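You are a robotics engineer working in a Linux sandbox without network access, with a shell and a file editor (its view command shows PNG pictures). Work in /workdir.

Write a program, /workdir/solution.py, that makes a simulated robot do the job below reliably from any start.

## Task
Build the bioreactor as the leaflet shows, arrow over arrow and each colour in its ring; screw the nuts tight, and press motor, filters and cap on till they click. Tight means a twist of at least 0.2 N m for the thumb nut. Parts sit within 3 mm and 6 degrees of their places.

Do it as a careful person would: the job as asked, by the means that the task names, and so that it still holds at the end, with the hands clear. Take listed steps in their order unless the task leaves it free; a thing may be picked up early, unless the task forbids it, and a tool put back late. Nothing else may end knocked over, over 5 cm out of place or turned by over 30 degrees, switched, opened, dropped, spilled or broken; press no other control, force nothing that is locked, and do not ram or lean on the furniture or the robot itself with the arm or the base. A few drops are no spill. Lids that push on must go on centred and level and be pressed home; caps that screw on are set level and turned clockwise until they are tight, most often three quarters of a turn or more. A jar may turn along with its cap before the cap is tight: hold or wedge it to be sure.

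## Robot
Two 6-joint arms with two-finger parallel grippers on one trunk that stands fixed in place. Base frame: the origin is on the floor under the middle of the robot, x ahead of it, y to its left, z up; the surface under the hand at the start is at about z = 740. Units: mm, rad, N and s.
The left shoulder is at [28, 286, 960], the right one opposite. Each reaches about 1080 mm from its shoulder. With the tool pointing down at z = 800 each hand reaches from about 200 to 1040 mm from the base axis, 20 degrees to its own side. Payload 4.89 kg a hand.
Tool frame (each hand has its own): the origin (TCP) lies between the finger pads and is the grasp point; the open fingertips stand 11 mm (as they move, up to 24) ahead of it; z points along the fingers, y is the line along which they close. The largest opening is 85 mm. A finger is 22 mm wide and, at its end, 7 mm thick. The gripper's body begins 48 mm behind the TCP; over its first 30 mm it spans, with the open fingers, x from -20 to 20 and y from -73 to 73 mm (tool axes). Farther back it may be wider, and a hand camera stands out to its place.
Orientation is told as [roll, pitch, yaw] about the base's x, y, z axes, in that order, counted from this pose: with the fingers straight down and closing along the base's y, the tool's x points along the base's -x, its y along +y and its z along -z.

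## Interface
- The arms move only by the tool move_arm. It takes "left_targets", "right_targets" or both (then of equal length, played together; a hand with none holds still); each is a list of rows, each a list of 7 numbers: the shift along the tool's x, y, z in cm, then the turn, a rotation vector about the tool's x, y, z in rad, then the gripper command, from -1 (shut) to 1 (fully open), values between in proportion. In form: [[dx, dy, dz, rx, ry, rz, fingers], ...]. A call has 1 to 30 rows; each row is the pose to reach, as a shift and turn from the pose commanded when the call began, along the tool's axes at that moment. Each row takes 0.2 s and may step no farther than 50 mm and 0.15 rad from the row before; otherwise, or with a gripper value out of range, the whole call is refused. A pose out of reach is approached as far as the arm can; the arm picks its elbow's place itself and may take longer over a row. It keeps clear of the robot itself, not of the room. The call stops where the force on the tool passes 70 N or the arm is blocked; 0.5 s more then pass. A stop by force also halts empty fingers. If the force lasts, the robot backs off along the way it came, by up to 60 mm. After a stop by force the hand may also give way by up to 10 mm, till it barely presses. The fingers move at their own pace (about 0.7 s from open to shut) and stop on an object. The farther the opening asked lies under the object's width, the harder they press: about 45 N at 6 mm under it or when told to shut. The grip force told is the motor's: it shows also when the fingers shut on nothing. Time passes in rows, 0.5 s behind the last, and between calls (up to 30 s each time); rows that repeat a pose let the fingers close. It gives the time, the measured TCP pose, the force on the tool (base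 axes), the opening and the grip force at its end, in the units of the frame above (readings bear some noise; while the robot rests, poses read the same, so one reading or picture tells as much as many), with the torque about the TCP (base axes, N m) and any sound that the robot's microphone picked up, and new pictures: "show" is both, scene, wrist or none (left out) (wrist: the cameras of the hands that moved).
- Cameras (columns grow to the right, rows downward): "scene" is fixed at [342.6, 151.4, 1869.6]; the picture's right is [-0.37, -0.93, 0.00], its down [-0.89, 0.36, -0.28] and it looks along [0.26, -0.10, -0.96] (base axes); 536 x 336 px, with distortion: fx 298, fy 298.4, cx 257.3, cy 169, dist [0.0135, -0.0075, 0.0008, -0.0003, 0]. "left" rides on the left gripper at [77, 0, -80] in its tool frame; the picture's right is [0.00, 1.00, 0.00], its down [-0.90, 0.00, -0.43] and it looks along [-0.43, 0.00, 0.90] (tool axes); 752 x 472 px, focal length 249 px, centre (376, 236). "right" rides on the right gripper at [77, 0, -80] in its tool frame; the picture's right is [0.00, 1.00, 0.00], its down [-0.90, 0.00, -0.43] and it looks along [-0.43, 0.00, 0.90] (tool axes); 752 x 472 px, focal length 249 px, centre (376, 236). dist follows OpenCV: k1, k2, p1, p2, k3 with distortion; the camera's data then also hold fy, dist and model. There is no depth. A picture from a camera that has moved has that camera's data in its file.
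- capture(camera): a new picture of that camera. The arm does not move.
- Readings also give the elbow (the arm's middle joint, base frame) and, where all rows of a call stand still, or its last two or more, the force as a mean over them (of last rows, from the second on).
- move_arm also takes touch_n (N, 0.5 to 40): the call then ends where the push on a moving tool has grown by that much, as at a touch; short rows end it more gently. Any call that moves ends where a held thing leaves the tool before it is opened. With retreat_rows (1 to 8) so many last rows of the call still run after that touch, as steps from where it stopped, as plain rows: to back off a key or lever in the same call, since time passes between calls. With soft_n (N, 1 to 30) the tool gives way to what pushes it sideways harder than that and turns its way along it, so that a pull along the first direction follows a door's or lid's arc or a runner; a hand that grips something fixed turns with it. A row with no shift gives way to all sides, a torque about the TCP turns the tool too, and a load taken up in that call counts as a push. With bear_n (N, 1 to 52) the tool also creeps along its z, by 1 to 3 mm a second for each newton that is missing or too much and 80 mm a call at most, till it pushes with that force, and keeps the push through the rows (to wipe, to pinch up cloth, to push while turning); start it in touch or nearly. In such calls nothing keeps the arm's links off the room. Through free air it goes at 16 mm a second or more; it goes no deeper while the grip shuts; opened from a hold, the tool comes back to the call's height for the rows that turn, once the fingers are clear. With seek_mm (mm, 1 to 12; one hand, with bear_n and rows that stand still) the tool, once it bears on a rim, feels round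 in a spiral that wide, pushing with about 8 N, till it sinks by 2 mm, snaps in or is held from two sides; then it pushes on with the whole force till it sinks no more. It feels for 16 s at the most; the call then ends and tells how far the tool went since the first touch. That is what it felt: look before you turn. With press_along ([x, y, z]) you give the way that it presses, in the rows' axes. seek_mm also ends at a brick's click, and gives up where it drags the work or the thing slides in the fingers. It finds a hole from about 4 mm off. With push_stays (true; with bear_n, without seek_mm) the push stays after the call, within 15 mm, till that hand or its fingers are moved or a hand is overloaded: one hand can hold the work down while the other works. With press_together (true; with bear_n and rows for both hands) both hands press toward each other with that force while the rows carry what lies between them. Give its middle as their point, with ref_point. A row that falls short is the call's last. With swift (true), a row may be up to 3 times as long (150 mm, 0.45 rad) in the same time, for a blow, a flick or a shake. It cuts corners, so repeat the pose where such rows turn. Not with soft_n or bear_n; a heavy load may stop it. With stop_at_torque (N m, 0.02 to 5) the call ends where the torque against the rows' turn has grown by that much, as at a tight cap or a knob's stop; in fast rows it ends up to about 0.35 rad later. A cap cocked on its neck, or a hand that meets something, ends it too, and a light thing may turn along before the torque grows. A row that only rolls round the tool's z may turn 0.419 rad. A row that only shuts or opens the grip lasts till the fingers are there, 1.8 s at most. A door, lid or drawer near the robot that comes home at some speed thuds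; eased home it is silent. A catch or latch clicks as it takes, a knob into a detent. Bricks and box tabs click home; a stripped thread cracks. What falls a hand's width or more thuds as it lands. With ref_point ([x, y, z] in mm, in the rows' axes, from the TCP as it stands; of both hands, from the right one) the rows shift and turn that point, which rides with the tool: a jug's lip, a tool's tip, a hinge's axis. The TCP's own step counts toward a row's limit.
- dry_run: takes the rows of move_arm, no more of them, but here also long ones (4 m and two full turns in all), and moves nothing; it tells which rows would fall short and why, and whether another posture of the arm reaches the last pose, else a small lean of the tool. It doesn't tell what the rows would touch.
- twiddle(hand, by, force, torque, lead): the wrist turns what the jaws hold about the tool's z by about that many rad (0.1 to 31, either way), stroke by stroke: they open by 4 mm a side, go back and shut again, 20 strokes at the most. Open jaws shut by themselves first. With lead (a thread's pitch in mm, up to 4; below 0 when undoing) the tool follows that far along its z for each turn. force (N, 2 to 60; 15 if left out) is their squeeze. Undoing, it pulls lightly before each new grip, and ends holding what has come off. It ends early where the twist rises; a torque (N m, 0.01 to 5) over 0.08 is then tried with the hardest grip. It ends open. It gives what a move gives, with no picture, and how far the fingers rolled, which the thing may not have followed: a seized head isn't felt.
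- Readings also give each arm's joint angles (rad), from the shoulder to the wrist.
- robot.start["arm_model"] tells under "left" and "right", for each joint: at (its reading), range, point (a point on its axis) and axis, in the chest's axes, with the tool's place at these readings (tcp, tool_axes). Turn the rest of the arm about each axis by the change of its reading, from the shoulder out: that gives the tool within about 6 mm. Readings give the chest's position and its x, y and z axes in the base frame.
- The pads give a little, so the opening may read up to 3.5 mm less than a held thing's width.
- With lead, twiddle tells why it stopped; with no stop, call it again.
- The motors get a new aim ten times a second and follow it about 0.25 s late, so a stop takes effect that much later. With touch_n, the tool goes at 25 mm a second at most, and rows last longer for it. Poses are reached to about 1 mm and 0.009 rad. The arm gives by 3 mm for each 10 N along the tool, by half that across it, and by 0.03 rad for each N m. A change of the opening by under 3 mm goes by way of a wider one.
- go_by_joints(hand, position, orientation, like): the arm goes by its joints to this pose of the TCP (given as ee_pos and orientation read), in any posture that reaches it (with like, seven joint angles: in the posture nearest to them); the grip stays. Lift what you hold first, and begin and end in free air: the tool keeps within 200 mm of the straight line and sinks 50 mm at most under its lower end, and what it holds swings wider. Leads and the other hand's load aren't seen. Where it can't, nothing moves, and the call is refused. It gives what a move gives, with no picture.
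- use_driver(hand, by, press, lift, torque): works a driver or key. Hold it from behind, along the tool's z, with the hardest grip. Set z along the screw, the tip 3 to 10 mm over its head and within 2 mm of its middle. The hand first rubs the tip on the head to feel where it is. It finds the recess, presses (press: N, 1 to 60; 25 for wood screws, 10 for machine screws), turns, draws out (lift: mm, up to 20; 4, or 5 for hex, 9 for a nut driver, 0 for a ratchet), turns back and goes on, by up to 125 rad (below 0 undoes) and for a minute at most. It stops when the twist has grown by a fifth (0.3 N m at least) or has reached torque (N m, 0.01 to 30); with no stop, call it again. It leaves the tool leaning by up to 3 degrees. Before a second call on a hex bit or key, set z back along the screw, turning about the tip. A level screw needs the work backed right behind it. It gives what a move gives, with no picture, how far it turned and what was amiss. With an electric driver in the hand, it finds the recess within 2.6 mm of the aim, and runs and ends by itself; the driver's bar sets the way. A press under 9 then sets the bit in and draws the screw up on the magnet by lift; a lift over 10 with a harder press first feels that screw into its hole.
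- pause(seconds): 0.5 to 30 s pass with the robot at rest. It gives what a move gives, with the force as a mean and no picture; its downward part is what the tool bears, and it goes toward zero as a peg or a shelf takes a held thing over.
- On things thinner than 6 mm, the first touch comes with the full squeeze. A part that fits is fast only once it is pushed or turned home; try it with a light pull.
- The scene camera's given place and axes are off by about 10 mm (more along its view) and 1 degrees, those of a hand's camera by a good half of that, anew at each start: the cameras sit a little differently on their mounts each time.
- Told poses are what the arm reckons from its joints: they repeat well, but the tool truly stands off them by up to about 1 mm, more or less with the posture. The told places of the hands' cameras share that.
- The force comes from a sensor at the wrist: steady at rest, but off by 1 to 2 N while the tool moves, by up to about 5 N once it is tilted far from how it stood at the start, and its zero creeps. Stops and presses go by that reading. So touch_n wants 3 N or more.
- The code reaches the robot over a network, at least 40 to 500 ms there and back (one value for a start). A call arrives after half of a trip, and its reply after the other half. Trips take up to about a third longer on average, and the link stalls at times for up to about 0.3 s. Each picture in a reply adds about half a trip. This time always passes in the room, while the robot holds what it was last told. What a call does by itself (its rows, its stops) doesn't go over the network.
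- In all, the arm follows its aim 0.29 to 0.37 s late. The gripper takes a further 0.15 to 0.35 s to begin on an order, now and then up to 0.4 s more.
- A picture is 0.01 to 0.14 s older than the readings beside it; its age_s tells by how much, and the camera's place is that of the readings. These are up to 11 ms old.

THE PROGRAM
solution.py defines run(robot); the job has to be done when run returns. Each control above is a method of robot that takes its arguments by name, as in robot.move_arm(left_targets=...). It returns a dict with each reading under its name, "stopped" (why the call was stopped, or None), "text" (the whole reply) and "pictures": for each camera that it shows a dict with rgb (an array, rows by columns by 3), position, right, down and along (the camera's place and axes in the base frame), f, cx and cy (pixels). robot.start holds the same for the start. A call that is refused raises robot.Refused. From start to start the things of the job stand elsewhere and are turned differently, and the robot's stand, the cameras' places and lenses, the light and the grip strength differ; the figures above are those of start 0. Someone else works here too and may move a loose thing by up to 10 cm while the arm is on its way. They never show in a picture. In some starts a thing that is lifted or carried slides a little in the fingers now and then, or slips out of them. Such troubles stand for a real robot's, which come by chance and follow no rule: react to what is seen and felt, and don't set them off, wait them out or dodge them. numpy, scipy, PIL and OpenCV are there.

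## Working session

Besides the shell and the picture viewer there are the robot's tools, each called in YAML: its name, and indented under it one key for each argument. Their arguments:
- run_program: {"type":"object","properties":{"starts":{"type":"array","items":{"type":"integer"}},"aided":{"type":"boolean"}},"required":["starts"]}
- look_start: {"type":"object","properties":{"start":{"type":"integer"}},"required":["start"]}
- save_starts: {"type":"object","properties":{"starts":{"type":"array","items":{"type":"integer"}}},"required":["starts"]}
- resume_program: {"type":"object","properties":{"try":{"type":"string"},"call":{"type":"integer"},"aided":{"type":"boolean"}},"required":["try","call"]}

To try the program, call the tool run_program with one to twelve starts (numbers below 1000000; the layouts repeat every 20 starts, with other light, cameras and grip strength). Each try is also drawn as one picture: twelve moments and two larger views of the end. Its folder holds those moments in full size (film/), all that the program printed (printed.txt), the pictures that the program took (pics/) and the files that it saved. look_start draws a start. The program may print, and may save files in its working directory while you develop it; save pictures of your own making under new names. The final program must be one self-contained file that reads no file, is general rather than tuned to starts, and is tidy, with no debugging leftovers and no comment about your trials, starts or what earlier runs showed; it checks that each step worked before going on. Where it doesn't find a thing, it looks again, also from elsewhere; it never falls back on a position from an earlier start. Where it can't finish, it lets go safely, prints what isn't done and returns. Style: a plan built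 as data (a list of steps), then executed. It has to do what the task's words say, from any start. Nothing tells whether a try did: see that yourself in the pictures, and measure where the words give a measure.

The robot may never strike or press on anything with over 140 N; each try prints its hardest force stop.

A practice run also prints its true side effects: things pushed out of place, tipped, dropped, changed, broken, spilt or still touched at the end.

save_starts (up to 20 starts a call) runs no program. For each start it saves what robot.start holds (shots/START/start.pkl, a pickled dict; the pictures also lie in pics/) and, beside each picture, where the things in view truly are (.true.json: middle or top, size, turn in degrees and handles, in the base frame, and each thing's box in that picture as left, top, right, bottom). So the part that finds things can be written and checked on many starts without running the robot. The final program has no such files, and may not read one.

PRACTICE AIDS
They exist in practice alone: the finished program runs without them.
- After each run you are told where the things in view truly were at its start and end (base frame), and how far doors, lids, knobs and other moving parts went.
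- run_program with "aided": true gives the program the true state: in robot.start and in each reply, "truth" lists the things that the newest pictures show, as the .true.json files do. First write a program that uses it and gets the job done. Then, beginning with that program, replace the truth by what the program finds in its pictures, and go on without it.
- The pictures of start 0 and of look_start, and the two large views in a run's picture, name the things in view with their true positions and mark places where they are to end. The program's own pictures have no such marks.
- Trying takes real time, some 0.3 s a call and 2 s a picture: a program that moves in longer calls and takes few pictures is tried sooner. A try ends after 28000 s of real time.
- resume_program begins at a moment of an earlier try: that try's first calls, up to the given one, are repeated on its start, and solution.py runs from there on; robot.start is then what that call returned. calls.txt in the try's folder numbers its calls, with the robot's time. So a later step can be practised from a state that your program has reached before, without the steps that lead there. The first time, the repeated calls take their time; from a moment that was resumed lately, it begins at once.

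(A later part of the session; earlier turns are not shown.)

```bash
cd /workdir && cat src/f_hand.py src/g_plan.py
```

```text
# ----------------------------------------------------------------------------- the arms

DOWN = turn(y=np.pi)
OPEN = 85.0
HOUSING = Body("housing", [Box(None, 60, 100, -20, 20, -118, -82), Box(None, -58, -30, -20, 20, -124, -82),
                           Tube(None, 40, -190, -98)]).skin(14)


def tool_pose(place, yaw=0.0, pitch=0.0):
    """The tool pointing down, swung forward by pitch and then turned by yaw."""
    return shift(*place) @ turn(z=yaw) @ turn(y=-pitch) @ DOWN


@lru_cache(maxsize=None)
def hand_skin(width):
    return np.vstack([gripper(width).skin(8), HOUSING])


class Trouble(Exception):
    """Something did not go as it should."""


Posture = namedtuple("Posture", "spare bearing roll joints")


class Hand:
    """One arm: what it can reach, and its moves."""

    def __init__(self, robot, name):
        self.robot, self.name = robot, name
        self.side = 1 if name == "left" else -1
        self.shoulder = np.array(robot.start["chest position"]) + robot.start["arm_model"][name]["point"][0]
        self.reply = robot.start
        self.camera = Camera(robot.start["pictures"][name], self.pose)
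        self.opening = OPEN
        self.load, self.load_width = None, 0.0
        self.heard = ""

    def reading(self, key):
        return np.array(self.reply[f"{self.name}_{key}"], float)

    @property
    def pose(self):
        pose = shift(*self.reading("ee_pos"))
        pose[:3, :3] = Rotation.from_euler("xyz", self.reading("orientation")).as_matrix()
        return pose @ DOWN

    @property
    def width(self):
        return float(self.reading("gripper_width"))

    @property
    def clicked(self):
        return "snap" in self.heard or "click" in self.heard

    def posture(self, tool):
        """For a tool pose: the reach to spare, the arm's bearing, the wrist's roll, and points along the arm."""
        wrist = tool[:3, 3] - 242 * tool[:3, 2] - self.shoulder
        bearing = np.arctan2(wrist[1], wrist[0]) + self.side * np.arcsin(min(1, 134 / np.hypot(*wrist[:2])))
        ahead, across = np.array([np.cos(bearing), np.sin(bearing), 0]), np.array([-np.sin(bearing), np.cos(bearing), 0])
        link = unit(np.cross(tool[:3, 2], across))
        end = wrist - 100 * link + 127 * self.side * across
        span = np.hypot(end @ ahead, end[2])
        rise = np.arctan2(end[2], end @ ahead) + np.arccos(np.clip((span ** 2 + 425 ** 2 - 392 ** 2) / (850 * span), -1, 1))
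        elbow = 425 * (np.cos(rise) * ahead + np.sin(rise) * UP)
        roll = np.arctan2(np.cross(link, tool[:3, 0]) @ tool[:3, 2], -link @ tool[:3, 0])
        joints = [wrist, wrist - 50 * link, wrist - 100 * link, (wrist - 100 * link + end) / 2, *np.linspace(end, elbow, 7)]
        return Posture(min(816 - span, span - 190, 100 * (3.0 - abs(roll))), bearing, roll, np.array(joints) + self.shoulder)

    def gaps(self, tool, width, bodies, load=None):
        """How far the hand, its arm and its load stay from each of the bodies, and last from the table."""
        skin, joints, gaps = carry(tool, hand_skin(round(width))), self.posture(tool).joints, []
        above_table = min(skin[:, 2].min(), joints[:, 2].min() - 70) - TABLE
        if load:
            skin = np.vstack([skin, carry(tool @ load.pose, part_skin(load.name))])
        for body in bodies:
            own = carry(inverse(body.pose), skin)
            near = np.all((own > body.low - 30) & (own < body.high + 30), 1)
            by_arm = body.gap(joints).min() - 56 if joints[:, 2].min() < body.middle[2] + body.radius + 86 else 30
            gaps.append(min(30, by_arm, body.gap(skin[near]).min() if near.any() else 30))
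        return np.array(gaps + [above_table + 4])

    def glide(self, start, goal):
        """A function that gives the poses from start (0) to goal (1), rolling the way that the wrist allows."""
        ends = []
        for tool in (start, goal):
            frame = tool @ DOWN
            yaw = np.arctan2(frame[1, 0] - frame[0, 1], frame[0, 0] + frame[1, 1])
            posture = self.posture(tool)
            guess = posture.bearing + posture.roll
            ends.append(np.r_[tool[:3, 3], guess + wrap(yaw - guess), rotvec(turn(z=-yaw) @ frame)])

        def between(share):
            v = ends[0] + share * (ends[1] - ends[0])
            return shift(*v[:3]) @ turn(z=v[3]) @ turn(*v[4:]) @ DOWN
        change = ends[1] - ends[0]
        return between, np.linalg.norm(change[:3]), abs(change[3]) + np.linalg.norm(change[4:])

    def path(self, goals, step):
        """Row poses through the goals; long legs start and end gently."""
        poses = [self.pose]
        for goal in goals:
            between, length, angle = self.glide(poses[-1], goal)
            n = int(np.ceil(max(length / step, angle / 0.14, 1e-3)))
            if length > 0.5 or angle > 0.02 or goal is goals[-1]:
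                paces = np.r_[0.35, np.ones(n - 1), 0.45, 0.2] if length > 30 and step > 10 else np.ones(n)
                poses += [between(share) for share in np.cumsum(paces) / paces.sum()]
        return poses[1:]

    def send(self, rows, show="none", **options):
        """One call with these shifts (mm) and turns. Gives the reason for a stop, or None."""
        rows = np.c_[np.array(rows) * [0.1, 0.1, 0.1, 1, 1, 1], np.full(len(rows), 2 * self.opening / OPEN - 1)]
        try:
            self.reply = self.robot.move_arm(**{self.name + "_targets": rows.tolist()}, show=show, **options)
        except self.robot.Refused as refusal:
            raise Trouble(f"a move was refused: {refusal}") from None
        self.heard += str(self.reply.get("heard") or "")
        stop = self.reply["stopped"]
        gone = self.width < 2 or "left the tool" in (stop or "")
        if self.load and (gone or self.width < self.load_width - 3):
            name, self.load, self.load_width = self.load.name, None if gone else self.load, self.width
            raise Trouble(f"the {name} slipped")
        return stop

    def play(self, poses, show="none", **options):
        """Runs the row poses, in as many calls as they take. Gives the reason for a stop, or None."""
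        origin, stop = self.pose, None
        while poses and not stop:
            rows = []
            for pose in poses[:30]:
                relative = inverse(origin) @ pose
                rows.append([*relative[:3, 3], *rotvec(relative)])
                if np.linalg.norm(rows[-1][3:]) > 2.7:
                    break
            origin, poses = poses[len(rows) - 1], poses[len(rows):]
            stop = self.send(rows, "none" if poses else show, **options)
        return stop

    def move(self, *goals, step=45, **options):
        return self.play(self.path(goals, step), **options)

    def twist(self, angle, pace, about, rise=0.0, **options):
        """Turns clockwise about the upright through a point, by pace a row, having first risen by some mm."""
        own = inverse(self.pose)
        axis = own[:3, :3] @ -UP
        if axis[2] > 0.999:
            axis = UP
        else:
            pace, options["ref_point"] = min(pace, 0.14), carry(own, about).tolist()
        if "bear_n" in options:
            options["press_along"] = axis.tolist()
        count = min(int(np.ceil(abs(angle) / pace)), 29)
        turns = np.sign(angle) * np.minimum(pace * np.arange(rise == 0, count + 1), abs(angle))
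        return self.send([[*(-rise * axis), *(a * axis)] for a in turns], **options)

    def press(self, force, rows=1, **options):
        """Bears straight down with this force."""
        return self.send([np.zeros(6)] * rows, bear_n=force, press_along=(-self.pose[2, :3]).tolist(), **options)

    def wiggle(self, force, reach, swing):
        """Bears down lightly while the tool circles and swivels, by a little more each row."""
        k = np.arange(30)
        size = np.minimum((k + 4) / 20, 1) * (k < 28)
        down = -self.pose[2, :3]
        shifts = reach * np.c_[np.cos(0.8 * k), np.sin(0.8 * k), 0 * k] @ self.pose[:3, :3]
        rows = size[:, None] * np.c_[shifts, np.outer(swing * np.sin(0.47 * k), down)]
        return self.send(rows, bear_n=force, press_along=down.tolist())

    def grip(self, opening, **options):
        self.opening = float(np.clip(opening, 0, OPEN))
        return self.play([self.pose], **options)

    def view(self):
        """The picture that came with the last move, or else a new one."""
        if self.name not in (self.reply.get("pictures") or {}):
            self.play([self.pose], show="wrist")
        return View(self.reply["pictures"][self.name], self.camera, gripper(self.width, self.pose))


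# ----------------------------------------------------------------------------- the plan

class Grip(namedtuple("Grip", "z width depth side roll flats", defaults=(0.0, 0.0, 36))):
    """Where a part is held: the height, the width there, how far below that the fingertips end, the offset from the
    part's axis, how far the fingers lean in toward that axis, and in how many directions they may close."""

    @property
    def span(self):
        """The opening at which the fingers just pass the part on their way straight down."""
        return self.width + 2 * self.depth * np.sin(self.roll)


Step = namedtuple("Step", "action part base seat entry grip", defaults=(None,) * 4)
NUT_GRIP = Grip(10.5, 27, 6)


def port_step(part, grip):
    depth = seat_depth(part)
    return Step("set", part, "head plate", (*PORTS[RACKED[part]], 12 - depth), depth, grip)


# A step: what is done; the part; what it sits on, and where in that thing's frame; how far above its seat it
# begins to engage; where it is gripped.
PLAN = [
    *[Step("set", f"{c} bottle", "stand", (*RINGS[c], DECK), 14, Grip(66, 24.5, 5.5)) for c in ("yellow", "green", "blue")],
    Step("set", "vessel", "stand", (0, 0, DECK), 18, Grip(87.4, 11.5, 30, side=56.6, roll=0.25)),
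    Step("set", "gasket", "vessel", (0, 0, 81), 9, Grip(10.5, 15, 4, side=54.5)),
    Step("set", "head plate", "stand", (0, 0, 117), 20, Grip(19, 43, 5.5, flats=12)),
    *[Step(action, nut, "head plate", (*xy, 14), 6, NUT_GRIP) for nut, xy in zip(NUTS, STUDS) for action in ("set", "screw")],
    Step("tighten", "nuts", grip=NUT_GRIP),
    Step("set", "stirrer", "head plate", (0, 0, -72), 97, Grip(110, 30, 7.5)),
    port_step("temperature probe", Grip(101, 16, 8)),
    port_step("oxygen probe", Grip(101, 16, 8)),
    port_step("acidity probe", Grip(101, 16, 8)),
    port_step("sampling pipe", Grip(84, 16, 7)),
    port_step("sparger", Grip(96, 16, 7)),
    port_step("condenser", Grip(55, 20, 8)),
    Step("click", "motor", "stirrer", (0, 0, 118), 10, Grip(37, 32, 9)),
    Step("click", "cap", "sampling pipe", (0, 0, 91), 10, Grip(17.5, 15, 3.5)),
    Step("click", "air filter", "sparger", (0, 0, 103), 10, Grip(24.5, 6, 2.5)),
    Step("click", "exhaust filter", "condenser", (0, 0, 64), 10, Grip(24.5, 6, 2.5)),
]
STEPS = {step.part: step for step in PLAN if step.action in ("set", "click")}
STEEPEST = dict(set=60, click=24, relay=180)  # degrees between the fingers and the part's axis

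# Tool poses (x, y, z, yaw in degrees) from which the whole table is seen, and where an idle hand waits.
SURVEY = dict(left=[(760, 420, 1060, -20), (770, 170, 1060, -90), (520, 150, 1040, 0), (600, 300, 1040, 90), (520, 480, 1040, 10)],
              right=[(520, -170, 1040, 0), (780, -190, 1060, 80), (850, -380, 1030, 150), (790, -430, 1040, 0),
                     (620, -280, 1040, -90), (520, -480, 1040, -15)])
PARKING = dict(left=(440, 560, 1060, 10), right=(440, -560, 1060, -10))


# ----------------------------------------------------------------------------- choosing grasps and ways

PICK_MARGIN, STROKE_MARGIN, RELEASE_MARGIN = 12.0, 8.0, 6.0
FLIGHT = TABLE + 140
GROUNDS = ("rack", "stand", "strip", "head plate")
Transfer = namedtuple("Transfer", "cost hand grasp pick place")
PITCHES = sorted([6, 18, *range(-180, 181, 12)], key=abs)
SPINS = [turn(z=a) for a in np.radians(np.arange(0, 360, 10))]


def raised(pose, by):
    return shift(z=by) @ pose


def grasp_pose(grip, pitch, side=1):
    """The tool in the part's frame; a pitched finger's foremost corner stays where a straight one's tip would be."""
    rise = np.sign(np.cos(pitch)) * (grip.depth * (abs(np.cos(pitch)) - 1) + 11 * abs(np.sin(pitch)))
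    attitude = turn(x=-side * grip.roll) @ turn(y=-pitch) @ DOWN
    return shift(0, side * grip.side, grip.z + rise) @ attitude @ shift(z=grip.depth - fingertip(grip.width))


def off_ground(tool, grip, bodies):
    """The tool pose, raised as far as keeps the fingertips off the table and off what else a part may lie on."""
    tips = [(x, side * (grip.width / 2 + y), fingertip(grip.width)) for x in (-11, 11) for y in (1, 12) for side in (1, -1)]
    lifts = np.arange(0, 24, 0.5)
    points = (carry(tool, tips) + lifts[:, None, None] * UP).reshape(-1, 3)
    gaps = np.min([points[:, 2] - TABLE] + [body.gap(points) for body in bodies if body.name in GROUNDS], 0)
    return raised(tool, lifts[np.argmax(gaps.reshape(len(lifts), -1).min(1) > 1.5)])


def purchase(body, grip, grasp):
    """How many mm of the part's flank lie between the pads; 0 where the fingers would run into the part."""
    own = body.at(np.eye(4))
    line = np.outer(np.arange(0.5, body.high[2]), UP) + [0, np.sign(grasp[1, 3]) * grip.side, 0]
    x, _, z = carry(inverse(grasp), line).T
    line = line[(abs(x) < 11) & (z < fingertip(grip.width) - 1.5 * abs(grasp[0, 2]))]
    flank, bulge = (np.min([own.gap(line + [0, side * (grip.width / 2 + out), 0]) for side in (1, -1)], 0) < 0.3
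                    for out in (-1, 1.5))
    skin = carry(grasp, hand_skin(round(grip.width + 6)))
    skin = skin[np.all((skin > own.low - 1) & (skin < own.high + 1), 1)]
    return 0 if bulge.any() or np.any(own.gap(skin) < 0.5) else flank.sum()


def clamped(held, grip, grasp):
    """A part's pose in the tool frame, once the pads have centred it and squared it up."""
    centre, axis = carry(held, [0, np.sign(grasp[1, 3]) * grip.side, grip.z]), held[:3, 2]
    squared = unit(axis * [1, 0, 1] + [0, grasp[2, 1], 0])
    return shift(centre[0], 0, centre[2]) @ turn(*np.cross(axis, squared)) @ shift(*-centre) @ held


def lift_height(body):
    return 15 + seat_depth(body.name) if body.name in RACKED and lean(body.pose) < 0.7 else 25


def downward(tool):
    return tool[2, 2] < -0.45


def stance_cost(hand, tool, width, lift, bodies):
    """How awkward it is to come down to a tool pose, and to rise from it by lift; infinite where it can't be done."""
    if not downward(tool):
        return np.inf
    postures = [hand.posture(raised(tool, z)) for z in (0, lift)]
    spare = min(p.spare for p in postures)
    if spare < 4:
        return np.inf
    gaps = hand.gaps(tool, width, bodies)
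    for z in (15, 40) if gaps.min() > 0.5 else ():
        gaps = np.minimum(gaps, hand.gaps(raised(tool, z), width, bodies))
    if gaps.min() <= 0.5:
        return np.inf
    return 12 * np.exp(-gaps / 4).sum() + 4 * np.exp(-spare / 25) + 0.25 * abs(postures[0].roll) + 10 * (1 + tool[2, 2])


def grasp_choices(body, grip, pitch, bodies):
    """Grasps of this pitch, each with the poses that the part may be taken to have, as it is round or not."""
    for side in (1, -1) if grip.side else (1,):
        grasp = grasp_pose(grip, pitch, side)
        if not body.round:
            yield from ((turn(z=2 * np.pi * (k + 0.5) / grip.flats) @ grasp, [body.pose]) for k in range(grip.flats))
        elif lean(body.pose) < 0.1:
            yield grasp, [body.pose @ spin for spin in SPINS]
        else:
            level = body.pose @ turn(z=np.arctan2(body.pose[2, 1], body.pose[2, 0]))
            for start in (level @ spin for spin in SPINS[::2]):
                if downward(start @ grasp) and abs(start[2, 1]) < 0.35:
                    deeper = [shift(z=-z * np.sign(np.cos(pitch))) @ grasp for z in (0, 4, 8, 12)]
                    cleared = [inverse(start) @ off_ground(start @ tool, grip, bodies) for tool in deeper]
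                    yield max(cleared, key=lambda tool: min(purchase(body, grip, tool), 9)), [start]


def plan_transfer(hands, body, goal, step, bodies):
    """The best way for one hand to take a part and bring it to a goal pose, or None."""
    grip, best = step.grip, Transfer(np.inf, *[None] * 4)
    goals = [goal @ spin for spin in SPINS if abs((goal @ spin)[2, 1]) < 0.1] if body.round else [goal]
    for pitch in np.radians([p for p in PITCHES if abs(p) <= STEEPEST[step.action]]):
        surcharge = 6 * abs(pitch) + (pitch != 0) + 2 * (pitch < 0)
        ends = [end for end in goals if downward(end @ grasp_pose(grip, pitch))]
        if best.cost < 2 * surcharge + 4 or not ends:
            continue
        for (grasp, starts), hand in product(grasp_choices(body, grip, pitch, bodies), hands):
            cost, pick = min(((stance_cost(hand, start @ grasp, grip.span + PICK_MARGIN, lift_height(body), bodies)
                               + 40 * abs((start @ grasp)[2, 1] - grasp[2, 1]), start @ grasp) for start in starts), key=first)
            hold = purchase(body, grip, grasp) if np.isfinite(cost) else 0
            if hold > 2 and cost + surcharge + 20 / hold < best.cost:
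                more, place = min(((stance_cost(hand, end @ grasp, grip.span + RELEASE_MARGIN, step.entry + 25, bodies), end @ grasp)
                                   for end in ends), key=first)
                best = min(best, Transfer(cost + more + surcharge + 20 / hold, hand, grasp, pick, place), key=first)
    return best if best.hand else None


def plan_stance(hands, nut, grip, bodies):
    """The hand and the grasp that turn a nut best, upright if they can, and the tool pose in the middle of its stroke."""
    ways = []
    for pitch in np.radians([0, 12, 18, 24]):
        grasp = grasp_pose(grip, pitch)
        for hand in hands:
            costs = [stance_cost(hand, nut @ spin @ grasp, grip.width + STROKE_MARGIN, 20, bodies) for spin in SPINS]
            costs = np.max([np.roll(costs, k) for k in range(-4, 5)], 0)
            tool = nut @ SPINS[costs.argmin()] @ grasp
            ways.append(Transfer(costs.min() + 30 * pitch, hand, grasp, tool, tool))
    return min((w for w in ways if np.isfinite(w.cost)), key=first, default=None)


def spare_grips(step):
    """Grips all along a slim part, for when it has only to be moved; on its thickest stretches first."""
    if max(solid.r for solid in SHAPES[step.part]) > 30:
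        return [step.grip]
    solids = sorted((s for s in SHAPES[step.part] if s.colour and s.r > 2.9 and s.z1 - s.z0 > 5), key=lambda s: -s.r)
    return [Grip(z, 2 * s.r, 6) for s in solids for z in np.linspace(s.z1, s.z0, int((s.z1 - s.z0) / 16) + 3)[1:-1]]


def plan_relay(hands, body, goal, step, stands, places, bodies):
    """A way to set a part down from where it can go on: upright in one of the stands, or else on its side in the open."""
    def ways(start, rest):
        for grip in spare_grips(step):
            relay = step._replace(action="relay", entry=lift_height(body.at(rest)) - 15, grip=grip)
            way = plan_transfer(hands, start, rest, relay, bodies)
            if way:
                yield relay, way

    stands = [pose for pose in stands if plan_transfer(hands, body.at(pose), goal, step, bodies)]
    for rest in stands:
        for found in ways(body, rest):
            return found
    tilt = lean(body.pose) if lean(body.pose) < 2 else max(lean(body.pose) - np.pi / 2, 1.2)
    side = turn(y=tilt) @ shift(z=-body.high[2] / 2)
    side = raised(side, -carry(side, part_skin(body.name))[:, 2].min())
    for rest in (place @ turn(z=yaw) @ side for place in places for yaw in np.radians([180, 120, -120, 60, -60, 0])):
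        onward = body.at(rest)
        if plan_transfer(hands, onward, goal, step, bodies) or any(any(ways(onward, pose)) for pose in stands[:1]):
            for found in ways(body, rest):
                return found
    raise Trouble(f"no hand can bring the {step.part} to its place")


def within_reach(hand, tool):
    """The tool pose, drawn in toward the shoulder as far as it takes to reach it."""
    inward = unit((hand.shoulder - tool[:3, 3]) * [1, 1, 0])
    for _ in range(40):
        if hand.posture(tool).spare > 3:
            break
        tool = shift(*(5 * inward)) @ tool
    return tool


def plan_route(hand, goal, bodies):
    """Two poses by way of which the hand gets to the goal: up, across as low as is safe, and down."""
    start, width = hand.pose, max(hand.width, hand.opening)
    skin = hand_skin(round(width))
    if hand.load:
        skin = np.vstack([skin, carry(hand.load.pose, part_skin(hand.load.name))])
    low = max(start[2, 3], goal[2, 3])
    if np.linalg.norm((goal - start)[:2, 3]) > 60:
        low = max(low, *(FLIGHT - (skin @ tool[2, :3]).min() for tool in (start, goal)))
    routes = []
    for z in low + np.arange(0, 260, 20):
        corners = [start, *(within_reach(hand, raised(tool, z - tool[2, 3])) for tool in (start, goal)), goal]
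        margin = np.inf
        for leg in (1, 0, 2):
            between, length, angle = hand.glide(*corners[leg:leg + 2])
            for share in np.linspace(0, 1, int(length / 20 + angle / 0.15) + 2) if margin > -30 else ():
                tool = between(share)
                wanted = 20 if leg == 1 else min(3, np.linalg.norm((tool - corners[3 * (leg // 2)])[:2, 3]) - 3)
                margin = min(margin, hand.gaps(tool, width, bodies, hand.load).min() - wanted)
        routes.append((margin, corners[1:3]))
        if margin >= 0:
            break
    margin, corners = max(routes, key=first)
    if margin < -16:
        raise Trouble("there is no clear way")
    return corners
```

```bash
cd /workdir && sed -n 1,270p src/h_build.py
```

```text
# ----------------------------------------------------------------------------- building

SURE = 0.45
ATTEMPTS = 8
TIGHT = 0.3
NUT_SINK = 2.0  # how far the fingers hold a nut below where it first stands on its stud
BULKY = ("stand", "rack", "leaflet", "head plate")
TUMBLERS = [name for name in STEPS if name != "vessel"]

# How far a fit may shift and turn a body along each axis.
NEAR = np.array([2, 2, 0.01, 1e-5, 1e-5, 0.02])
CLOSE = np.array([3, 3, 0.01, 1e-5, 1e-5, 0.03])

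# How a part may sit in the fingers: as gripped, slid down, or swung as well. For each, by how much it has to fit the
# picture better to be believed, the fit's freedom, and the slides and swings from which the fit begins.
HOLDS = [(0.0, np.array([0.15, 0.3, 0.15, 0.002, 0.002, 0.03]), (0,), (0,)),
         (0.06, np.array([0.15, 0.3, 3, 0.01, 0.002, 0.02]), (0, 3, 6, 9, 12), (0,)),
         (0.16, np.array([0.15, 0.3, 3, 0.02, 0.1, 0.02]), (0, 3, 6, 9, 12), (0, -0.1, 0.1))]


def note(*words):
    print(*words)


class Builder:
    """Carries out the plan, step by step, and checks each step."""

    def __init__(self, robot):
        self.hands = [Hand(robot, "right"), Hand(robot, "left")]
        self.scene = Scene()
        self.built, self.origin = ["stand"], None

    # ---- getting about

    def park(self, hand):
        x, y, z, yaw = PARKING[hand.name]
        if np.linalg.norm(hand.pose[:3, 3] - [x, y, z]) > 100:
            hand.opening = OPEN
            self.go(hand, tool_pose((x, y, z), np.radians(yaw)))

    def travel(self, hand, goal, **options):
        """Brings the hand to a pose by a clear way, with the other hand parked."""
        self.park(next(other for other in self.hands if other is not hand))
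        self.go(hand, goal, **options)

    def go(self, hand, goal, **options):
        for _ in range(2):
            obstacles = self.scene.but(hand.load.name) if hand.load else self.scene.but()
            stop = hand.move(*plan_route(hand, goal, obstacles), goal, **options)
            off = inverse(goal) @ hand.pose
            if stop:
                raise Trouble(f"the {hand.name} arm was stopped on its way: {stop}")
            if np.linalg.norm(off[:3, 3]) < 8 and np.linalg.norm(rotvec(off)) < 0.06:
                return
        raise Trouble(f"the {hand.name} arm fell short")

    # ---- looking

    def tour(self, variant=0):
        """Views of the whole table; each variant sees it from other places."""
        views = []
        for hand in self.hands:
            hand.opening = OPEN
            for x, y, z, yaw in SURVEY[hand.name]:
                goal = tool_pose((x + 35 * variant, y - 40 * hand.side * variant, z), np.radians(yaw - 25 * variant))
                self.travel(hand, within_reach(hand, goal), show="wrist")
                views.append(hand.view())
        return views

    def calibrate(self, views):
        """Finds how both cameras sit on the hands, from the fingers and from things that both of them see."""
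        for hand in self.hands:
            prepare_camera([view for view in views if view.camera is hand.camera])
        mosaic = Mosaic(views)
        landmarks = [self.scene.find_standing(name, mosaic) for name in ("stand", "rack", "head plate", "gasket", "blue bottle")]
        landmarks = [body for trust, body in landmarks if trust > 0.3]
        fit(landmarks, views, landmarks, reaches=(6, 4, 3, 2, 1.5), calibrate=True)

    def survey(self):
        """Finds everything on the table, anew or for the first time; looks again from elsewhere for what is missing."""
        scene, views = self.scene, [hand.view() for hand in self.hands]
        stand = scene.bodies.get("stand")
        for variant in range(3):
            views += self.tour(variant)
            if variant == 0 and stand is None:
                self.calibrate(views)
            elif variant == 0:
                self.confirm(views)
            self.locate([name for name in SHAPES if name not in scene.bodies], views)
            for name in TUMBLERS:
                if name not in scene.bodies:
                    self.search(name, views)
            self.sort_filters(views)
            if all(name in scene.bodies for name in SHAPES if name != "strip"):
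                break
        if "stand" not in scene.bodies:
            if stand:
                scene.bodies["stand"] = stand
            raise Trouble("the stand is nowhere to be seen")
        if stand:
            self.move_assembly(scene["stand"].pose @ inverse(stand.pose), but="stand")
        else:
            scene.spread = np.percentile([body.place for body in scene.but("leaflet")], [0, 100], 0)

    def confirm(self, views):
        """Keeps the loose things that the views show where they were, and forgets the others."""
        scene = self.scene
        for body in scene.but(*self.built[1:]):
            freedom = FREE / 4 if lean(body.pose) > 0.1 else NEAR
            trust, found = scene.best(body.name, [body.pose], views, freedom, slack=np.inf)
            note("confirm", body.name, round(trust, 2), found and (found.place - body.place).round(1))
            del scene.bodies[body.name]
            if trust > SURE:
                scene.add(found, views)

    def locate(self, names, views):
        """Looks for these things in their seats, in the rack, and standing anywhere on the table."""
        scene, plain, masked = self.scene, Mosaic(views), None
        for name in names:
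            found = [(0.0, None)]
            if name in STEPS and STEPS[name].base in self.built:
                seats = [raised(self.goal(STEPS[name]), z) for z in np.arange(-6, STEPS[name].entry + 4, 6)[:6]]
                found.append(scene.best(name, seats, views, FREE / 8, enough=1, slack=np.inf))
            if name in RACKED and "rack" in scene.bodies:
                trust, body = scene.best(name, [self.rack_hole(name)], views, NEAR, slack=np.inf)
                found.append((trust + 0.15, body))
            elif name in BULKY:
                found.append(scene.find_standing(name, plain))
            elif name in MARKS:
                masked = masked or Mosaic(views, [body for body in scene.but(name) if body.name in BULKY])
                trust, body = scene.find_standing(name, masked)
                found.append((trust - 0.1 * (name in TUMBLERS), body))
            trust, body = max(found, key=first)
            note("locate", name, [round(t, 2) for t, _ in found[1:]], body and body.place.round(1), body and round(np.degrees(lean(body.pose))))
            if trust > SURE:
                scene.add(body, views)

    def inspect(self, point):
        """Close views of a place from all round."""
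        hand, views = max(self.hands, key=lambda h: h.side * point[1]), []
        hand.opening = OPEN
        for yaw in hand.posture(tool_pose(point)).bearing + np.radians([-135, -45, 45, 135]):
            tool = within_reach(hand, tool_pose(point + 75 * UP, yaw))
            while hand.gaps(tool, OPEN, self.scene.but()).min() < 15 and tool[2, 3] < TABLE + 400:
                tool = within_reach(hand, raised(tool, 15))
            self.travel(hand, tool, show="wrist")
            views.append(hand.view())
        return views

    def search(self, name, views):
        """Looks closely at the likeliest places for a part that has fallen, however it lies."""
        scene = self.scene
        if name == "head plate":
            found = [scene.find_standing(name, Mosaic(views), range(0, 150, 12))]
        else:
            found = [scene.find_fallen(name, seed, views) for seed in scene.seeds(name, views)]
        for trust, body in sorted(found, key=first, reverse=True)[:2]:
            note("search", name, round(trust, 2), body and body.place.round(1), body and round(np.degrees(lean(body.pose))))
            if trust > 0.3:
                close = self.inspect(body.middle)
                again = [scene.best(name, [body.pose], close, FREE / 2)]
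                if body.round:
                    again = [scene.find_fallen(name, carry(body.pose, heart(name)), close), (again[0][0] - 0.08, again[0][1])]
                trust, body = max(again, key=first)
                note("  close", [round(t, 2) for t, _ in again], body and body.place.round(1), body and round(np.degrees(lean(body.pose))))
                if trust > SURE:
                    return scene.add(body, close)

    def sort_filters(self, views):
        """The two filters are alike but for their rims: the greener one is the air filter."""
        scene, names = self.scene, ("air filter", "exhaust filter")
        if all(name in scene.bodies and name not in self.built for name in names):
            green = [colour_support(scene[names[0]].at(scene[name].pose), views, scene.but(name), ["green"]) for name in names]
            if green[1] > green[0]:
                first_pose, second_pose = (scene[name].pose for name in names)
                scene[names[0]].pose, scene[names[1]].pose = second_pose, first_pose
                scene.witnesses.update(zip(names, [scene.witnesses[name] for name in names[::-1]]))

    def goal(self, step):
        return self.scene[step.base].pose @ shift(*step.seat)

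    def rack_hole(self, name):
        return self.scene["rack"].pose @ shift(*RACK_HOLES[RACKED[name]], RACK_TOP - seat_depth(name))

    def move_assembly(self, change, but=None):
        for name in self.built:
            if name != but:
                self.scene[name].pose = change @ self.scene[name].pose

    def refit(self, body, view, freedom):
        """The body as a close view shows it, and how far that is to be trusted."""
        body, others = body.at(body.pose), self.scene.but(body.name)
        tilted = lean(body.pose) > 0.1
        views = [view] + (self.scene.witnesses.get(body.name, []) if tilted else [])
        fit([body], views, others, FREE / 4 if tilted else freedom, (5, 3, 2, 1.5))
        trust = edge_support(body, [view], others)[0]
        note("  refit", body.name, round(trust, 2), (body.place - self.scene[body.name].place).round(2), round(heading(body.pose) - heading(self.scene[body.name].pose), 4))
        return body, trust

    def track(self, base, view):
        """Follows the whole assembly as a close view shows it, and then the thing that the next part sits on."""
        scene = self.scene
        anchor = "head plate" if "head plate" in self.built else "stand"
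        body, trust = self.refit(scene[anchor], view, CLOSE)
        if trust < 0.3:
            raise Trouble(f"the {anchor} is not where it was")
        self.move_assembly(body.pose @ inverse(scene[anchor].pose))
        if base != anchor:
            scene.bodies[base] = self.refit(scene[base], view, NEAR / 2)[0]

    # ---- taking a part

    def pick(self, step, way):
        hand, grip, scene = way.hand, step.grip, self.scene
        body = scene[step.part].at(way.pick @ inverse(way.grasp))
        hand.opening = grip.span + PICK_MARGIN
        top = carry(body.pose, part_skin(body.name))[:, 2].max()
        above = top - carry(way.pick, [0, 0, fingertip(grip.width)])[2] + 12
        self.travel(hand, within_reach(hand, raised(way.pick, above + 20)), show="wrist")
        for heights in ((above, 0), (0,)):
            body, trust = self.refit(body, hand.view(), CLOSE)
            if trust < 0.35:
                raise Trouble(f"the {body.name} is not where it was")
            tool = off_ground(body.pose @ way.grasp, grip, scene.but(body.name))
            if np.linalg.norm((tool - hand.pose)[:3, 3]) > 1.2:
                if hand.move(*[raised(tool, z) for z in heights], step=5, touch_n=5, show="wrist" if heights[0] else "none"):
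                    if lean(body.pose) < 0.1 or hand.pose[2, 3] > tool[2, 3] + 2.5:
                        raise Trouble(f"the fingers met something at the {body.name}")
                    hand.move(raised(hand.pose, 2))
                    break
        self.origin, held = (grip, body.pose), inverse(hand.pose) @ body.pose
        hand.grip(0)
        if abs(hand.width - grip.width) > 4:
            raise Trouble(f"the fingers missed the {body.name}")
        hand.load, hand.load_width = body.at(clamped(held, grip, way.grasp)), hand.width
        hand.move(raised(hand.pose, lift_height(body)), step=12)

    # ---- putting it in its place

    def look_at_load(self, hand, grip, view):
        """Corrects the pose of the part between the fingers to the one that fits a view best."""
        tool, body = hand.pose, hand.load.at(hand.pose @ hand.load.pose)
        pivot = tool_pose(carry(tool, [0, 0, fingertip(grip.width) - grip.depth]), np.arctan2(-tool[0, 1], tool[1, 1]))
        others, fits = self.scene.but(body.name), []
        for handicap, freedom, slides, swings in HOLDS:
            for slide, swing in product(slides, swings):
                slid = body.at(pivot @ shift(z=slide) @ turn(y=swing) @ inverse(pivot) @ body.pose)
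                loose = [3 * abs(tool[2, 0]) * (handicap > 0), 0, 0, 0, 0, 0]
                fit([slid], [view], others, freedom + loose, (5, 3, 2, 1.5), pivot)
                fits.append((edge_support(slid, [view], others)[0] - handicap, slid.pose))
        note("  in hand", *[f"| {s:.2f} {(inverse(tool) @ (p - body.pose))[:3, 3].round(1)} {(1000 * rotvec(inverse(tool) @ p @ inverse(body.pose) @ tool)).round()}" for s, p in (fits[0], max(fits[1:6], key=first), max(fits[6:], key=first))])
        body.pose = max(fits, key=first)[1]
        self.scene.bodies[body.name], hand.load = body, body.at(inverse(tool) @ body.pose)

    def aim(self, hand, step, seat):
        """From a view of the held part over its seat, the tool pose that seats it."""
        view = hand.view()
        self.look_at_load(hand, step.grip, view)
        self.track(step.base, view)
        return self.scene[step.base].pose @ seat @ inverse(hand.load.pose)

    def lower(self, hand, tool, entry, beyond=5):
        """Lowers the tool until it touches, setting it right again just before the entry; gives its height over the seat."""
        heights = [hand.pose[2, 3] - tool[2, 3]]
        while heights[-1] > -beyond:
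            careful = heights[-1] < 8 or entry - 4 < heights[-1] < entry + 8
            heights.append(heights[-1] - (1.2 if careful else 4))
        heights = np.array(heights[1:])
        for leg in np.split(heights, [np.sum(heights > entry + 4), np.sum(heights > entry + 1.5)]):
            if hand.play([raised(tool, z) for z in leg], touch_n=5):
```

```bash
cd /workdir && sed -n 270,510p src/h_build.py; cat devlog.py
```

```text
            if hand.play([raised(tool, z) for z in leg], touch_n=5):
                break
        note("  lowered", (hand.pose - tool)[:3, 3].round(2), rotvec(hand.pose @ inverse(tool)).round(3))
        return hand.pose[2, 3] - tool[2, 3]

    def insert(self, hand, step, seat):
        """Lowers the held part into its seat; where it lands on a rim, feels for the way in, and looks again."""
        tool = self.scene[step.base].pose @ seat @ inverse(hand.load.pose)
        self.travel(hand, raised(tool, step.entry + 16), show="wrist")
        hand.heard, slack = "", 5 if step.action == "click" else 2.5
        for attempt in range(3):
            tool = self.aim(hand, step, seat)
            hand.move(raised(tool, step.entry + 7), step=5, show="wrist")
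            tool = self.aim(hand, step, seat)
            left = self.lower(hand, tool, step.entry)
            if left > slack and not hand.load.round and not hand.clicked:
                hand.wiggle(2.5, 1.3 + 0.5 * attempt, 0.016 + 0.008 * attempt)
                left = self.lower(hand, tool, step.entry)
            elif left > slack and not hand.clicked:
                hand.press(8, seek_mm=3 + attempt)
                left = hand.pose[2, 3] - tool[2, 3]
                note("  sought", (hand.pose - tool)[:3, 3].round(2))
            if left < slack or hand.clicked:
                return
            hand.move(raised(hand.pose, step.entry + 16 - left), step=8, show="wrist")
        raise Trouble(f"the {step.part} does not go in")

    def click(self, hand, step):
        for force in (8, 14, 20, 26):
            if not hand.clicked:
                hand.press(force, rows=5)
        if not hand.clicked:
            raise Trouble(f"the {step.part} did not click")

    def release(self, hand, grip):
        """Opens the fingers a little, if they hold anything, and lifts them clear."""
        hand.load = None
        if hand.width > hand.opening + 1:
            hand.grip(hand.width + grip.span - grip.width + RELEASE_MARGIN)
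        hand.move(within_reach(hand, raised(hand.pose, 55)), step=15, show="wrist")

    def put_down(self, hand, grip, pose):
        """Sets the held part down in a pose on the table or in the rack."""
        body = hand.load.at(pose)
        lift = lift_height(body)
        self.travel(hand, raised(pose @ inverse(hand.load.pose), lift + 5), show="wrist")
        self.look_at_load(hand, grip, hand.view())
        tool = pose @ inverse(hand.load.pose)
        hand.move(raised(tool, lift - 5), step=5)
        if self.lower(hand, tool, lift - 15, beyond=15) > 20 and body.name in RACKED:
            hand.press(8, seek_mm=4)
        self.scene[body.name].pose = hand.pose @ hand.load.pose

    # ---- the nuts

    def approach(self, step):
        """Puts the open fingers around a nut that stands on its stud."""
        others = self.scene.but(step.part)
        way = plan_stance(self.hands, self.goal(step) @ shift(z=-NUT_SINK), step.grip, others)
        if way is None:
            raise Trouble(f"no hand can reach the {step.part}")
        note("stance", step.part, way.hand.name, round(way.cost, 1), "pitch", round(np.degrees(lean(way.grasp @ DOWN))))
        hand, stance = way.hand, inverse(self.scene[step.base].pose) @ way.place
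        hand.opening = step.grip.width + STROKE_MARGIN
        self.travel(hand, raised(self.scene[step.base].pose @ stance, 22), show="wrist")
        self.track(step.base, hand.view())
        if hand.move(self.scene[step.base].pose @ stance, step=5, touch_n=5):
            raise Trouble(f"the fingers met something at the {step.part}")
        return way

    def wind(self, way, step, angle, opening, pace, torque, **options):
        """Turns a nut clockwise by an angle, stroke by stroke. Gives how far it went, and whether the torque ended it."""
        hand, others, wide = way.hand, self.scene.but(step.part), step.grip.width + STROKE_MARGIN
        centre = self.goal(step)[:3, 3] - NUT_SINK * UP
        longest = 1.8 if lean(way.grasp @ DOWN) > 0.05 else 6.0

        def stance(swing=0.0):
            return shift(*centre) @ turn(z=heading(hand.pose @ inverse(way.grasp)) - swing) @ way.grasp

        def room(sense):
            for swing in np.arange(0.1, longest + 0.15, 0.1):
                tool = stance(sense * swing)
                if hand.posture(tool).spare < 6 or hand.gaps(tool, wide, others).min() < 1.5:
                    break
            return swing - 0.1

        turned = 0.0
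        while turned < angle - 0.1:
            wanted = min(angle - turned, 29 * pace)
            if room(1) < min(wanted, 2.5):
                if hand.width < wide - 2:
                    hand.grip(wide)
                hand.twist(-min(room(-1), angle - turned - room(1) + 0.2), 0.4, centre, (stance() - hand.pose)[2, 3])
            for _ in range(2):
                if hand.width > wide - 2 and np.linalg.norm((stance() - hand.pose)[:2, 3]) > 1:
                    hand.move(stance())
            if room(1) < 0.2:
                raise Trouble(f"there is no room to turn the {step.part}")
            if hand.opening != opening:
                hand.grip(opening)
            if abs(hand.width - step.grip.width) > 2 or hand.reading("grip_force") < 2:
                raise Trouble(f"the fingers missed the {step.part}")
            roll, growth = hand.posture(hand.pose).roll, np.clip(torque - hand.reading("torque")[2], 0.1, torque + 0.03)
            stop = hand.twist(min(room(1), wanted), pace, centre, stop_at_torque=float(growth), **options)
            turned += max(roll - hand.posture(hand.pose).roll, 0.1)
            tight = "torque" in (stop or "") or hand.reading("torque")[2] > 0.85 * torque
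            if stop or tight:
                return turned, tight
        return turned, False

    def screw(self, step):
        """Starts a nut on its thread and runs it down, lightly held, to just over the plate."""
        way, light = self.approach(step), step.grip.width - 2.8
        turned = self.wind(way, step, 8, light, 0.4, 0.14, bear_n=3)[0]
        turned += self.wind(way, step, 34 - turned, light, 0.4, 0.14)[0]
        note("  run down", turned)
        self.release(way.hand, step.grip)
        self.scene[step.part].pose = self.goal(step) @ shift(z=-step.entry)

    def draw_up(self, step):
        """Tightens one nut with the hardest grip. Gives how far it turned."""
        way = self.approach(step)
        turned, tight = self.wind(way, step, 50, 0, 0.12, TIGHT, bear_n=3)
        note("  tightened", step.part, turned, tight)
        self.release(way.hand, step.grip)
        if not tight:
            raise Trouble(f"the {step.part} does not get tight")
        return turned

    def tighten(self):
        """Draws the nuts up in turn, until none of them gives much any more."""
        firm = 0
        for name in 4 * NUTS[::-1]:
            firm = firm + 1 if self.draw_up(STEPS[name]) < 0.6 else 1
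            if firm == len(NUTS):
                return

    # ---- the steps

    def seated(self, step):
        """Whether a part that needs no click lies in its place already."""
        offset = inverse(self.goal(step)) @ self.scene[step.part].pose
        keyed = self.scene[step.part].round or abs(heading(offset)) < 0.1
        return step.action != "click" and keyed and lean(offset) < 0.1 and np.hypot(*offset[:2, 3]) < 2.5 and offset[2, 3] < 2.5

    def relay(self, step):
        """Sets a part that lies badly down in a handier way."""
        scene, places = self.scene, self.scene.open_places(step.part)
        stands = [self.rack_hole(step.part)] if step.part in RACKED else places
        relay, way = plan_relay(self.hands, scene[step.part], self.goal(step), step, stands, places, scene.but(step.part))
        note("relay", step.part, way.hand.name, round(way.cost, 1), "pitch", round(np.degrees(lean(way.grasp @ DOWN))), relay.grip, (way.place @ inverse(way.grasp))[:3, 2:].T.round(2).tolist())
        self.pick(relay, way)
        self.put_down(way.hand, relay.grip, way.place @ inverse(way.grasp))
        self.release(way.hand, relay.grip)

    def check(self, step, seat, view):
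        """Makes sure, in a view from just above, that the part has stayed in its seat."""
        scene = self.scene
        self.track(step.base, view)
        scene[step.part].pose = scene[step.base].pose @ seat
        body, trust = self.refit(scene[step.part], view, NEAR)
        if trust < 0.3 or np.linalg.norm(body.place - scene[step.part].place) > 3.5:
            raise Trouble(f"the {step.part} is not in its place")
        scene.bodies[step.part] = body

    def mount(self, step):
        scene = self.scene
        way = plan_transfer(self.hands, scene[step.part], self.goal(step), step, scene.but(step.part))
        if way is None:
            self.relay(step)
            raise Trouble(f"the {step.part} had to be set down first")
        note("step", step.part, way.hand.name, round(way.cost, 1), "pitch", round(np.degrees(lean(way.grasp @ DOWN))))
        seat = inverse(scene[step.base].pose) @ way.place @ inverse(way.grasp)
        self.pick(step, way)
        self.insert(way.hand, step, seat)
        if step.action == "click":
            self.click(way.hand, step)
        self.release(way.hand, step.grip)
        scene[step.part].pose = scene[step.base].pose @ seat
        if step.action != "click":
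            self.check(step, seat, way.hand.view())

    def do(self, step):
        if step.action == "tighten":
            return self.tighten()
        if step.action == "screw":
            return self.screw(step)
        if step.part not in self.scene.bodies:
            raise Trouble(f"the {step.part} is nowhere to be seen")
        if not self.seated(step):
            self.mount(step)
        self.built.append(step.part)

    def let_go(self, hand, grip):
        """Puts what the hand still holds back where it was taken, or else straight down, and lifts the hand clear."""
        try:
            if hand.load:
                self.put_down(hand, *self.origin)
        except Trouble as trouble:
            print("While letting go:", trouble)
            if hand.load:
                height = carry(hand.pose @ hand.load.pose, part_skin(hand.load.name))[:, 2].min() - TABLE
                hand.load = None
                hand.move(raised(hand.pose, -height), step=4, touch_n=5)
        if hand.pose[2, 3] < TABLE + 280 or hand.opening == 0:
            self.release(hand, grip)

    def attempt(self, step):
        """Does a step; after any trouble lets go, looks at everything anew and tries again."""
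        for attempt in range(ATTEMPTS):
            try:
                if attempt or not self.scene.bodies:
                    self.survey()
                self.do(step)
                return True
            except Trouble as trouble:
                print(f"{step.part}: {trouble}")
                for hand in self.hands:
                    self.let_go(hand, step.grip)
                if step.part not in self.built:
                    self.scene.bodies.pop(step.part, None)
        return False


def run(robot):
    builder, steps = Builder(robot), list(PLAN)
    try:
        while steps and builder.attempt(steps[0]):
            steps.pop(0)
        for hand in builder.hands:
            builder.park(hand)
    except Trouble as trouble:
        print(trouble)
    print("Not done: " + ", ".join(f"{step.action} {step.part}" for step in steps) if steps else "The bioreactor is built.")
# ---- development wrapper (not part of the final program)
import pickle as _pk, base64 as _b64, traceback as _tb, time as _time
class _Log:
    def __init__(s,r):
        s._r=r; s.start=r.start; s.Refused=r.Refused; s.n=_N0; s.f=open('calls.log','w'); s.p=open('replies.pkl','wb'); s.keep(None,None,r.start)
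    def keep(s,name,k,o):
        o=dict(o); o['pictures']={c:{**p,'rgb':cv2.imencode('.png',p['rgb'])[1]} for c,p in (o.get('pictures') or {}).items()}
        _pk.dump((s.n,name,k,o),s.p); s.p.flush()
    def __getattr__(s,name):
        fn=getattr(s._r,name)
        def call(**k):
            if _time.time()-_T0>_WALL: note('WATCHDOG'); raise SystemError('wall')
            o=fn(**k); s.n+=1; s.keep(name,k,o)
            h=k.get('hand') or k.get('camera') or ('left' if 'left_targets' in k else 'right')
            opt=' '.join(f'{a}={np.round(b,2) if isinstance(b,(list,float)) else b}' for a,b in k.items() if not a.endswith('_targets') and b!='none')
            rows=k.get(h+'_targets')
            line=f"#{s.n} {name if name!='move_arm' else ''}{h[0]} {opt}"
            if rows: line+=f" n={len(rows)} {[round(v,2) for v in rows[-1]]}".replace(', ',',').replace('-0.0,','0,').replace('0.0,','0,')
            if h+'_ee_pos' in o:
                line+=f" -> t={o['time']} p={o[h+'_ee_pos']} o={o[h+'_orientation']} F={o[h+'_force']} T={o[h+'_torque']} w={o[h+'_gripper_width']} g={o[h+'_grip_force']}".replace(', ',',')
                ex=[l for l in o['text'].split('\n') if l and not l.startswith(('left_','right_','time','chest','left joints','right joints','pictures','stopped'))]
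                if o['stopped']: line+=f" STOP={o['stopped'].split(';')[0]}"
                if ex: line+=f" {ex}"
            s.f.write(line+'\n'); s.f.flush()
            return o
        return call
def print(*a): note('PRINT',*a); __builtins__['print'](*a) if isinstance(__builtins__,dict) else __builtins__.print(*a)
def note(*a):
    _LOG.f.write('   >> '+' '.join(str(x) for x in a)+'\n'); _LOG.f.flush()
def _save(self,part):
    st=dict(n=_LOG.n,part=part,poses={k:b.pose for k,b in self.scene.bodies.items()},built=list(self.built),spread=self.scene.spread,cams={h.name:(h.camera.mount,h.camera.grey,h.opening) for h in self.hands})
    _pk.dump(st,open(f'state_{_LOG.n:04d}.pkl','wb')); note('STATE',_LOG.n,part,'cpu',round(_time.process_time()),'wall',round(_time.time()-_T0))
_survey=Builder.survey
def _survey2(self):
    if self.scene.bodies: _save(self,'survey')
    return _survey(self)
Builder.survey=_survey2
_do=Builder.do
def _do2(self,step):
    if any(w in step.part or w==step.action for w in _SKIP.get(_KEY,_SKIP.get(None,()))): return
    if step.part in self.built and step.action!='screw': return
    _save(self,step.part)
    if step.part==_UNTIL or step.part==_UNTILS.get(_KEY): raise SystemError('until')
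    return _do(self,step)
Builder.do=_do2
_attempt=Builder.attempt
def _attempt2(self,step):
    if not _GOON: return _attempt(self,step)
    if step.base and step.base not in self.built and self.scene.bodies: return True
    if not _attempt(self,step): print('DEV GAVE UP',step.part)
    return True
Builder.attempt=_attempt2
_insert=Builder.insert
_DROPPED=set()
def _insert2(self,hand,step,seat):
    for w in _DROP.get(_KEY,_DROP.get(None,())):
        w,_,share=w.partition('@')
        if w in step.part and step.part not in _DROPPED:
            _DROPPED.add(step.part)
            tool=raised(self.scene[step.base].pose@seat@inverse(hand.load.pose),step.entry+16)
            self.park(next(o for o in self.hands if o is not hand))
            poses=hand.path([*plan_route(hand,tool,self.scene.but(step.part)),tool],45)
            k=max(1,int(len(poses)*float(share or 0.3))); note('DEV DROP',step.part,k,len(poses))
            hand.play(poses[:k]); hand.load=None; hand.grip(hand.width+14); hand.grip(0)
            raise Trouble(f'the {step.part} was dropped for practice')
    return _insert(self,hand,step,seat)
Builder.insert=_insert2
_init=Builder.__init__
def _init2(self,robot):
    if _STATE:
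        st=_pk.loads(_b64.b64decode(_STATE)); robot.start={**st['start'],**{k:v for k,v in robot.start.items() if k!='pictures'},'pictures':st['start']['pictures']}
    _init(self,robot); globals()['_B']=self
    if _STATE:
        self.scene.bodies={k:Body(k,SHAPES[k],np.array(p)) for k,p in st['poses'].items()}; self.built=st['built']; self.scene.spread=np.array(st['spread'])
        for h in self.hands:
            m,g,h.opening=st['cams'][h.name]; h.camera.mount=np.array(m); h.camera.grey=np.array(g,np.float32); h.reply={**h.reply,'pictures':{}}
        if _RESURVEY: self.survey()
Builder.__init__=_init2
_run=run
def run(robot):
    global _LOG,_T0,_KEY
    _KEY=tuple(round(v) for v in robot.start['left_ee_pos'][:2])
    _T0=_time.time()
    np.set_printoptions(precision=3,suppress=True,linewidth=170)
    _LOG=_Log(robot)
    try: _run(_LOG)
    except SystemError: pass
    except Exception: note(_tb.format_exc()); print(_tb.format_exc()[-600:])
    note('END wall',round(_time.time()-_T0))
```

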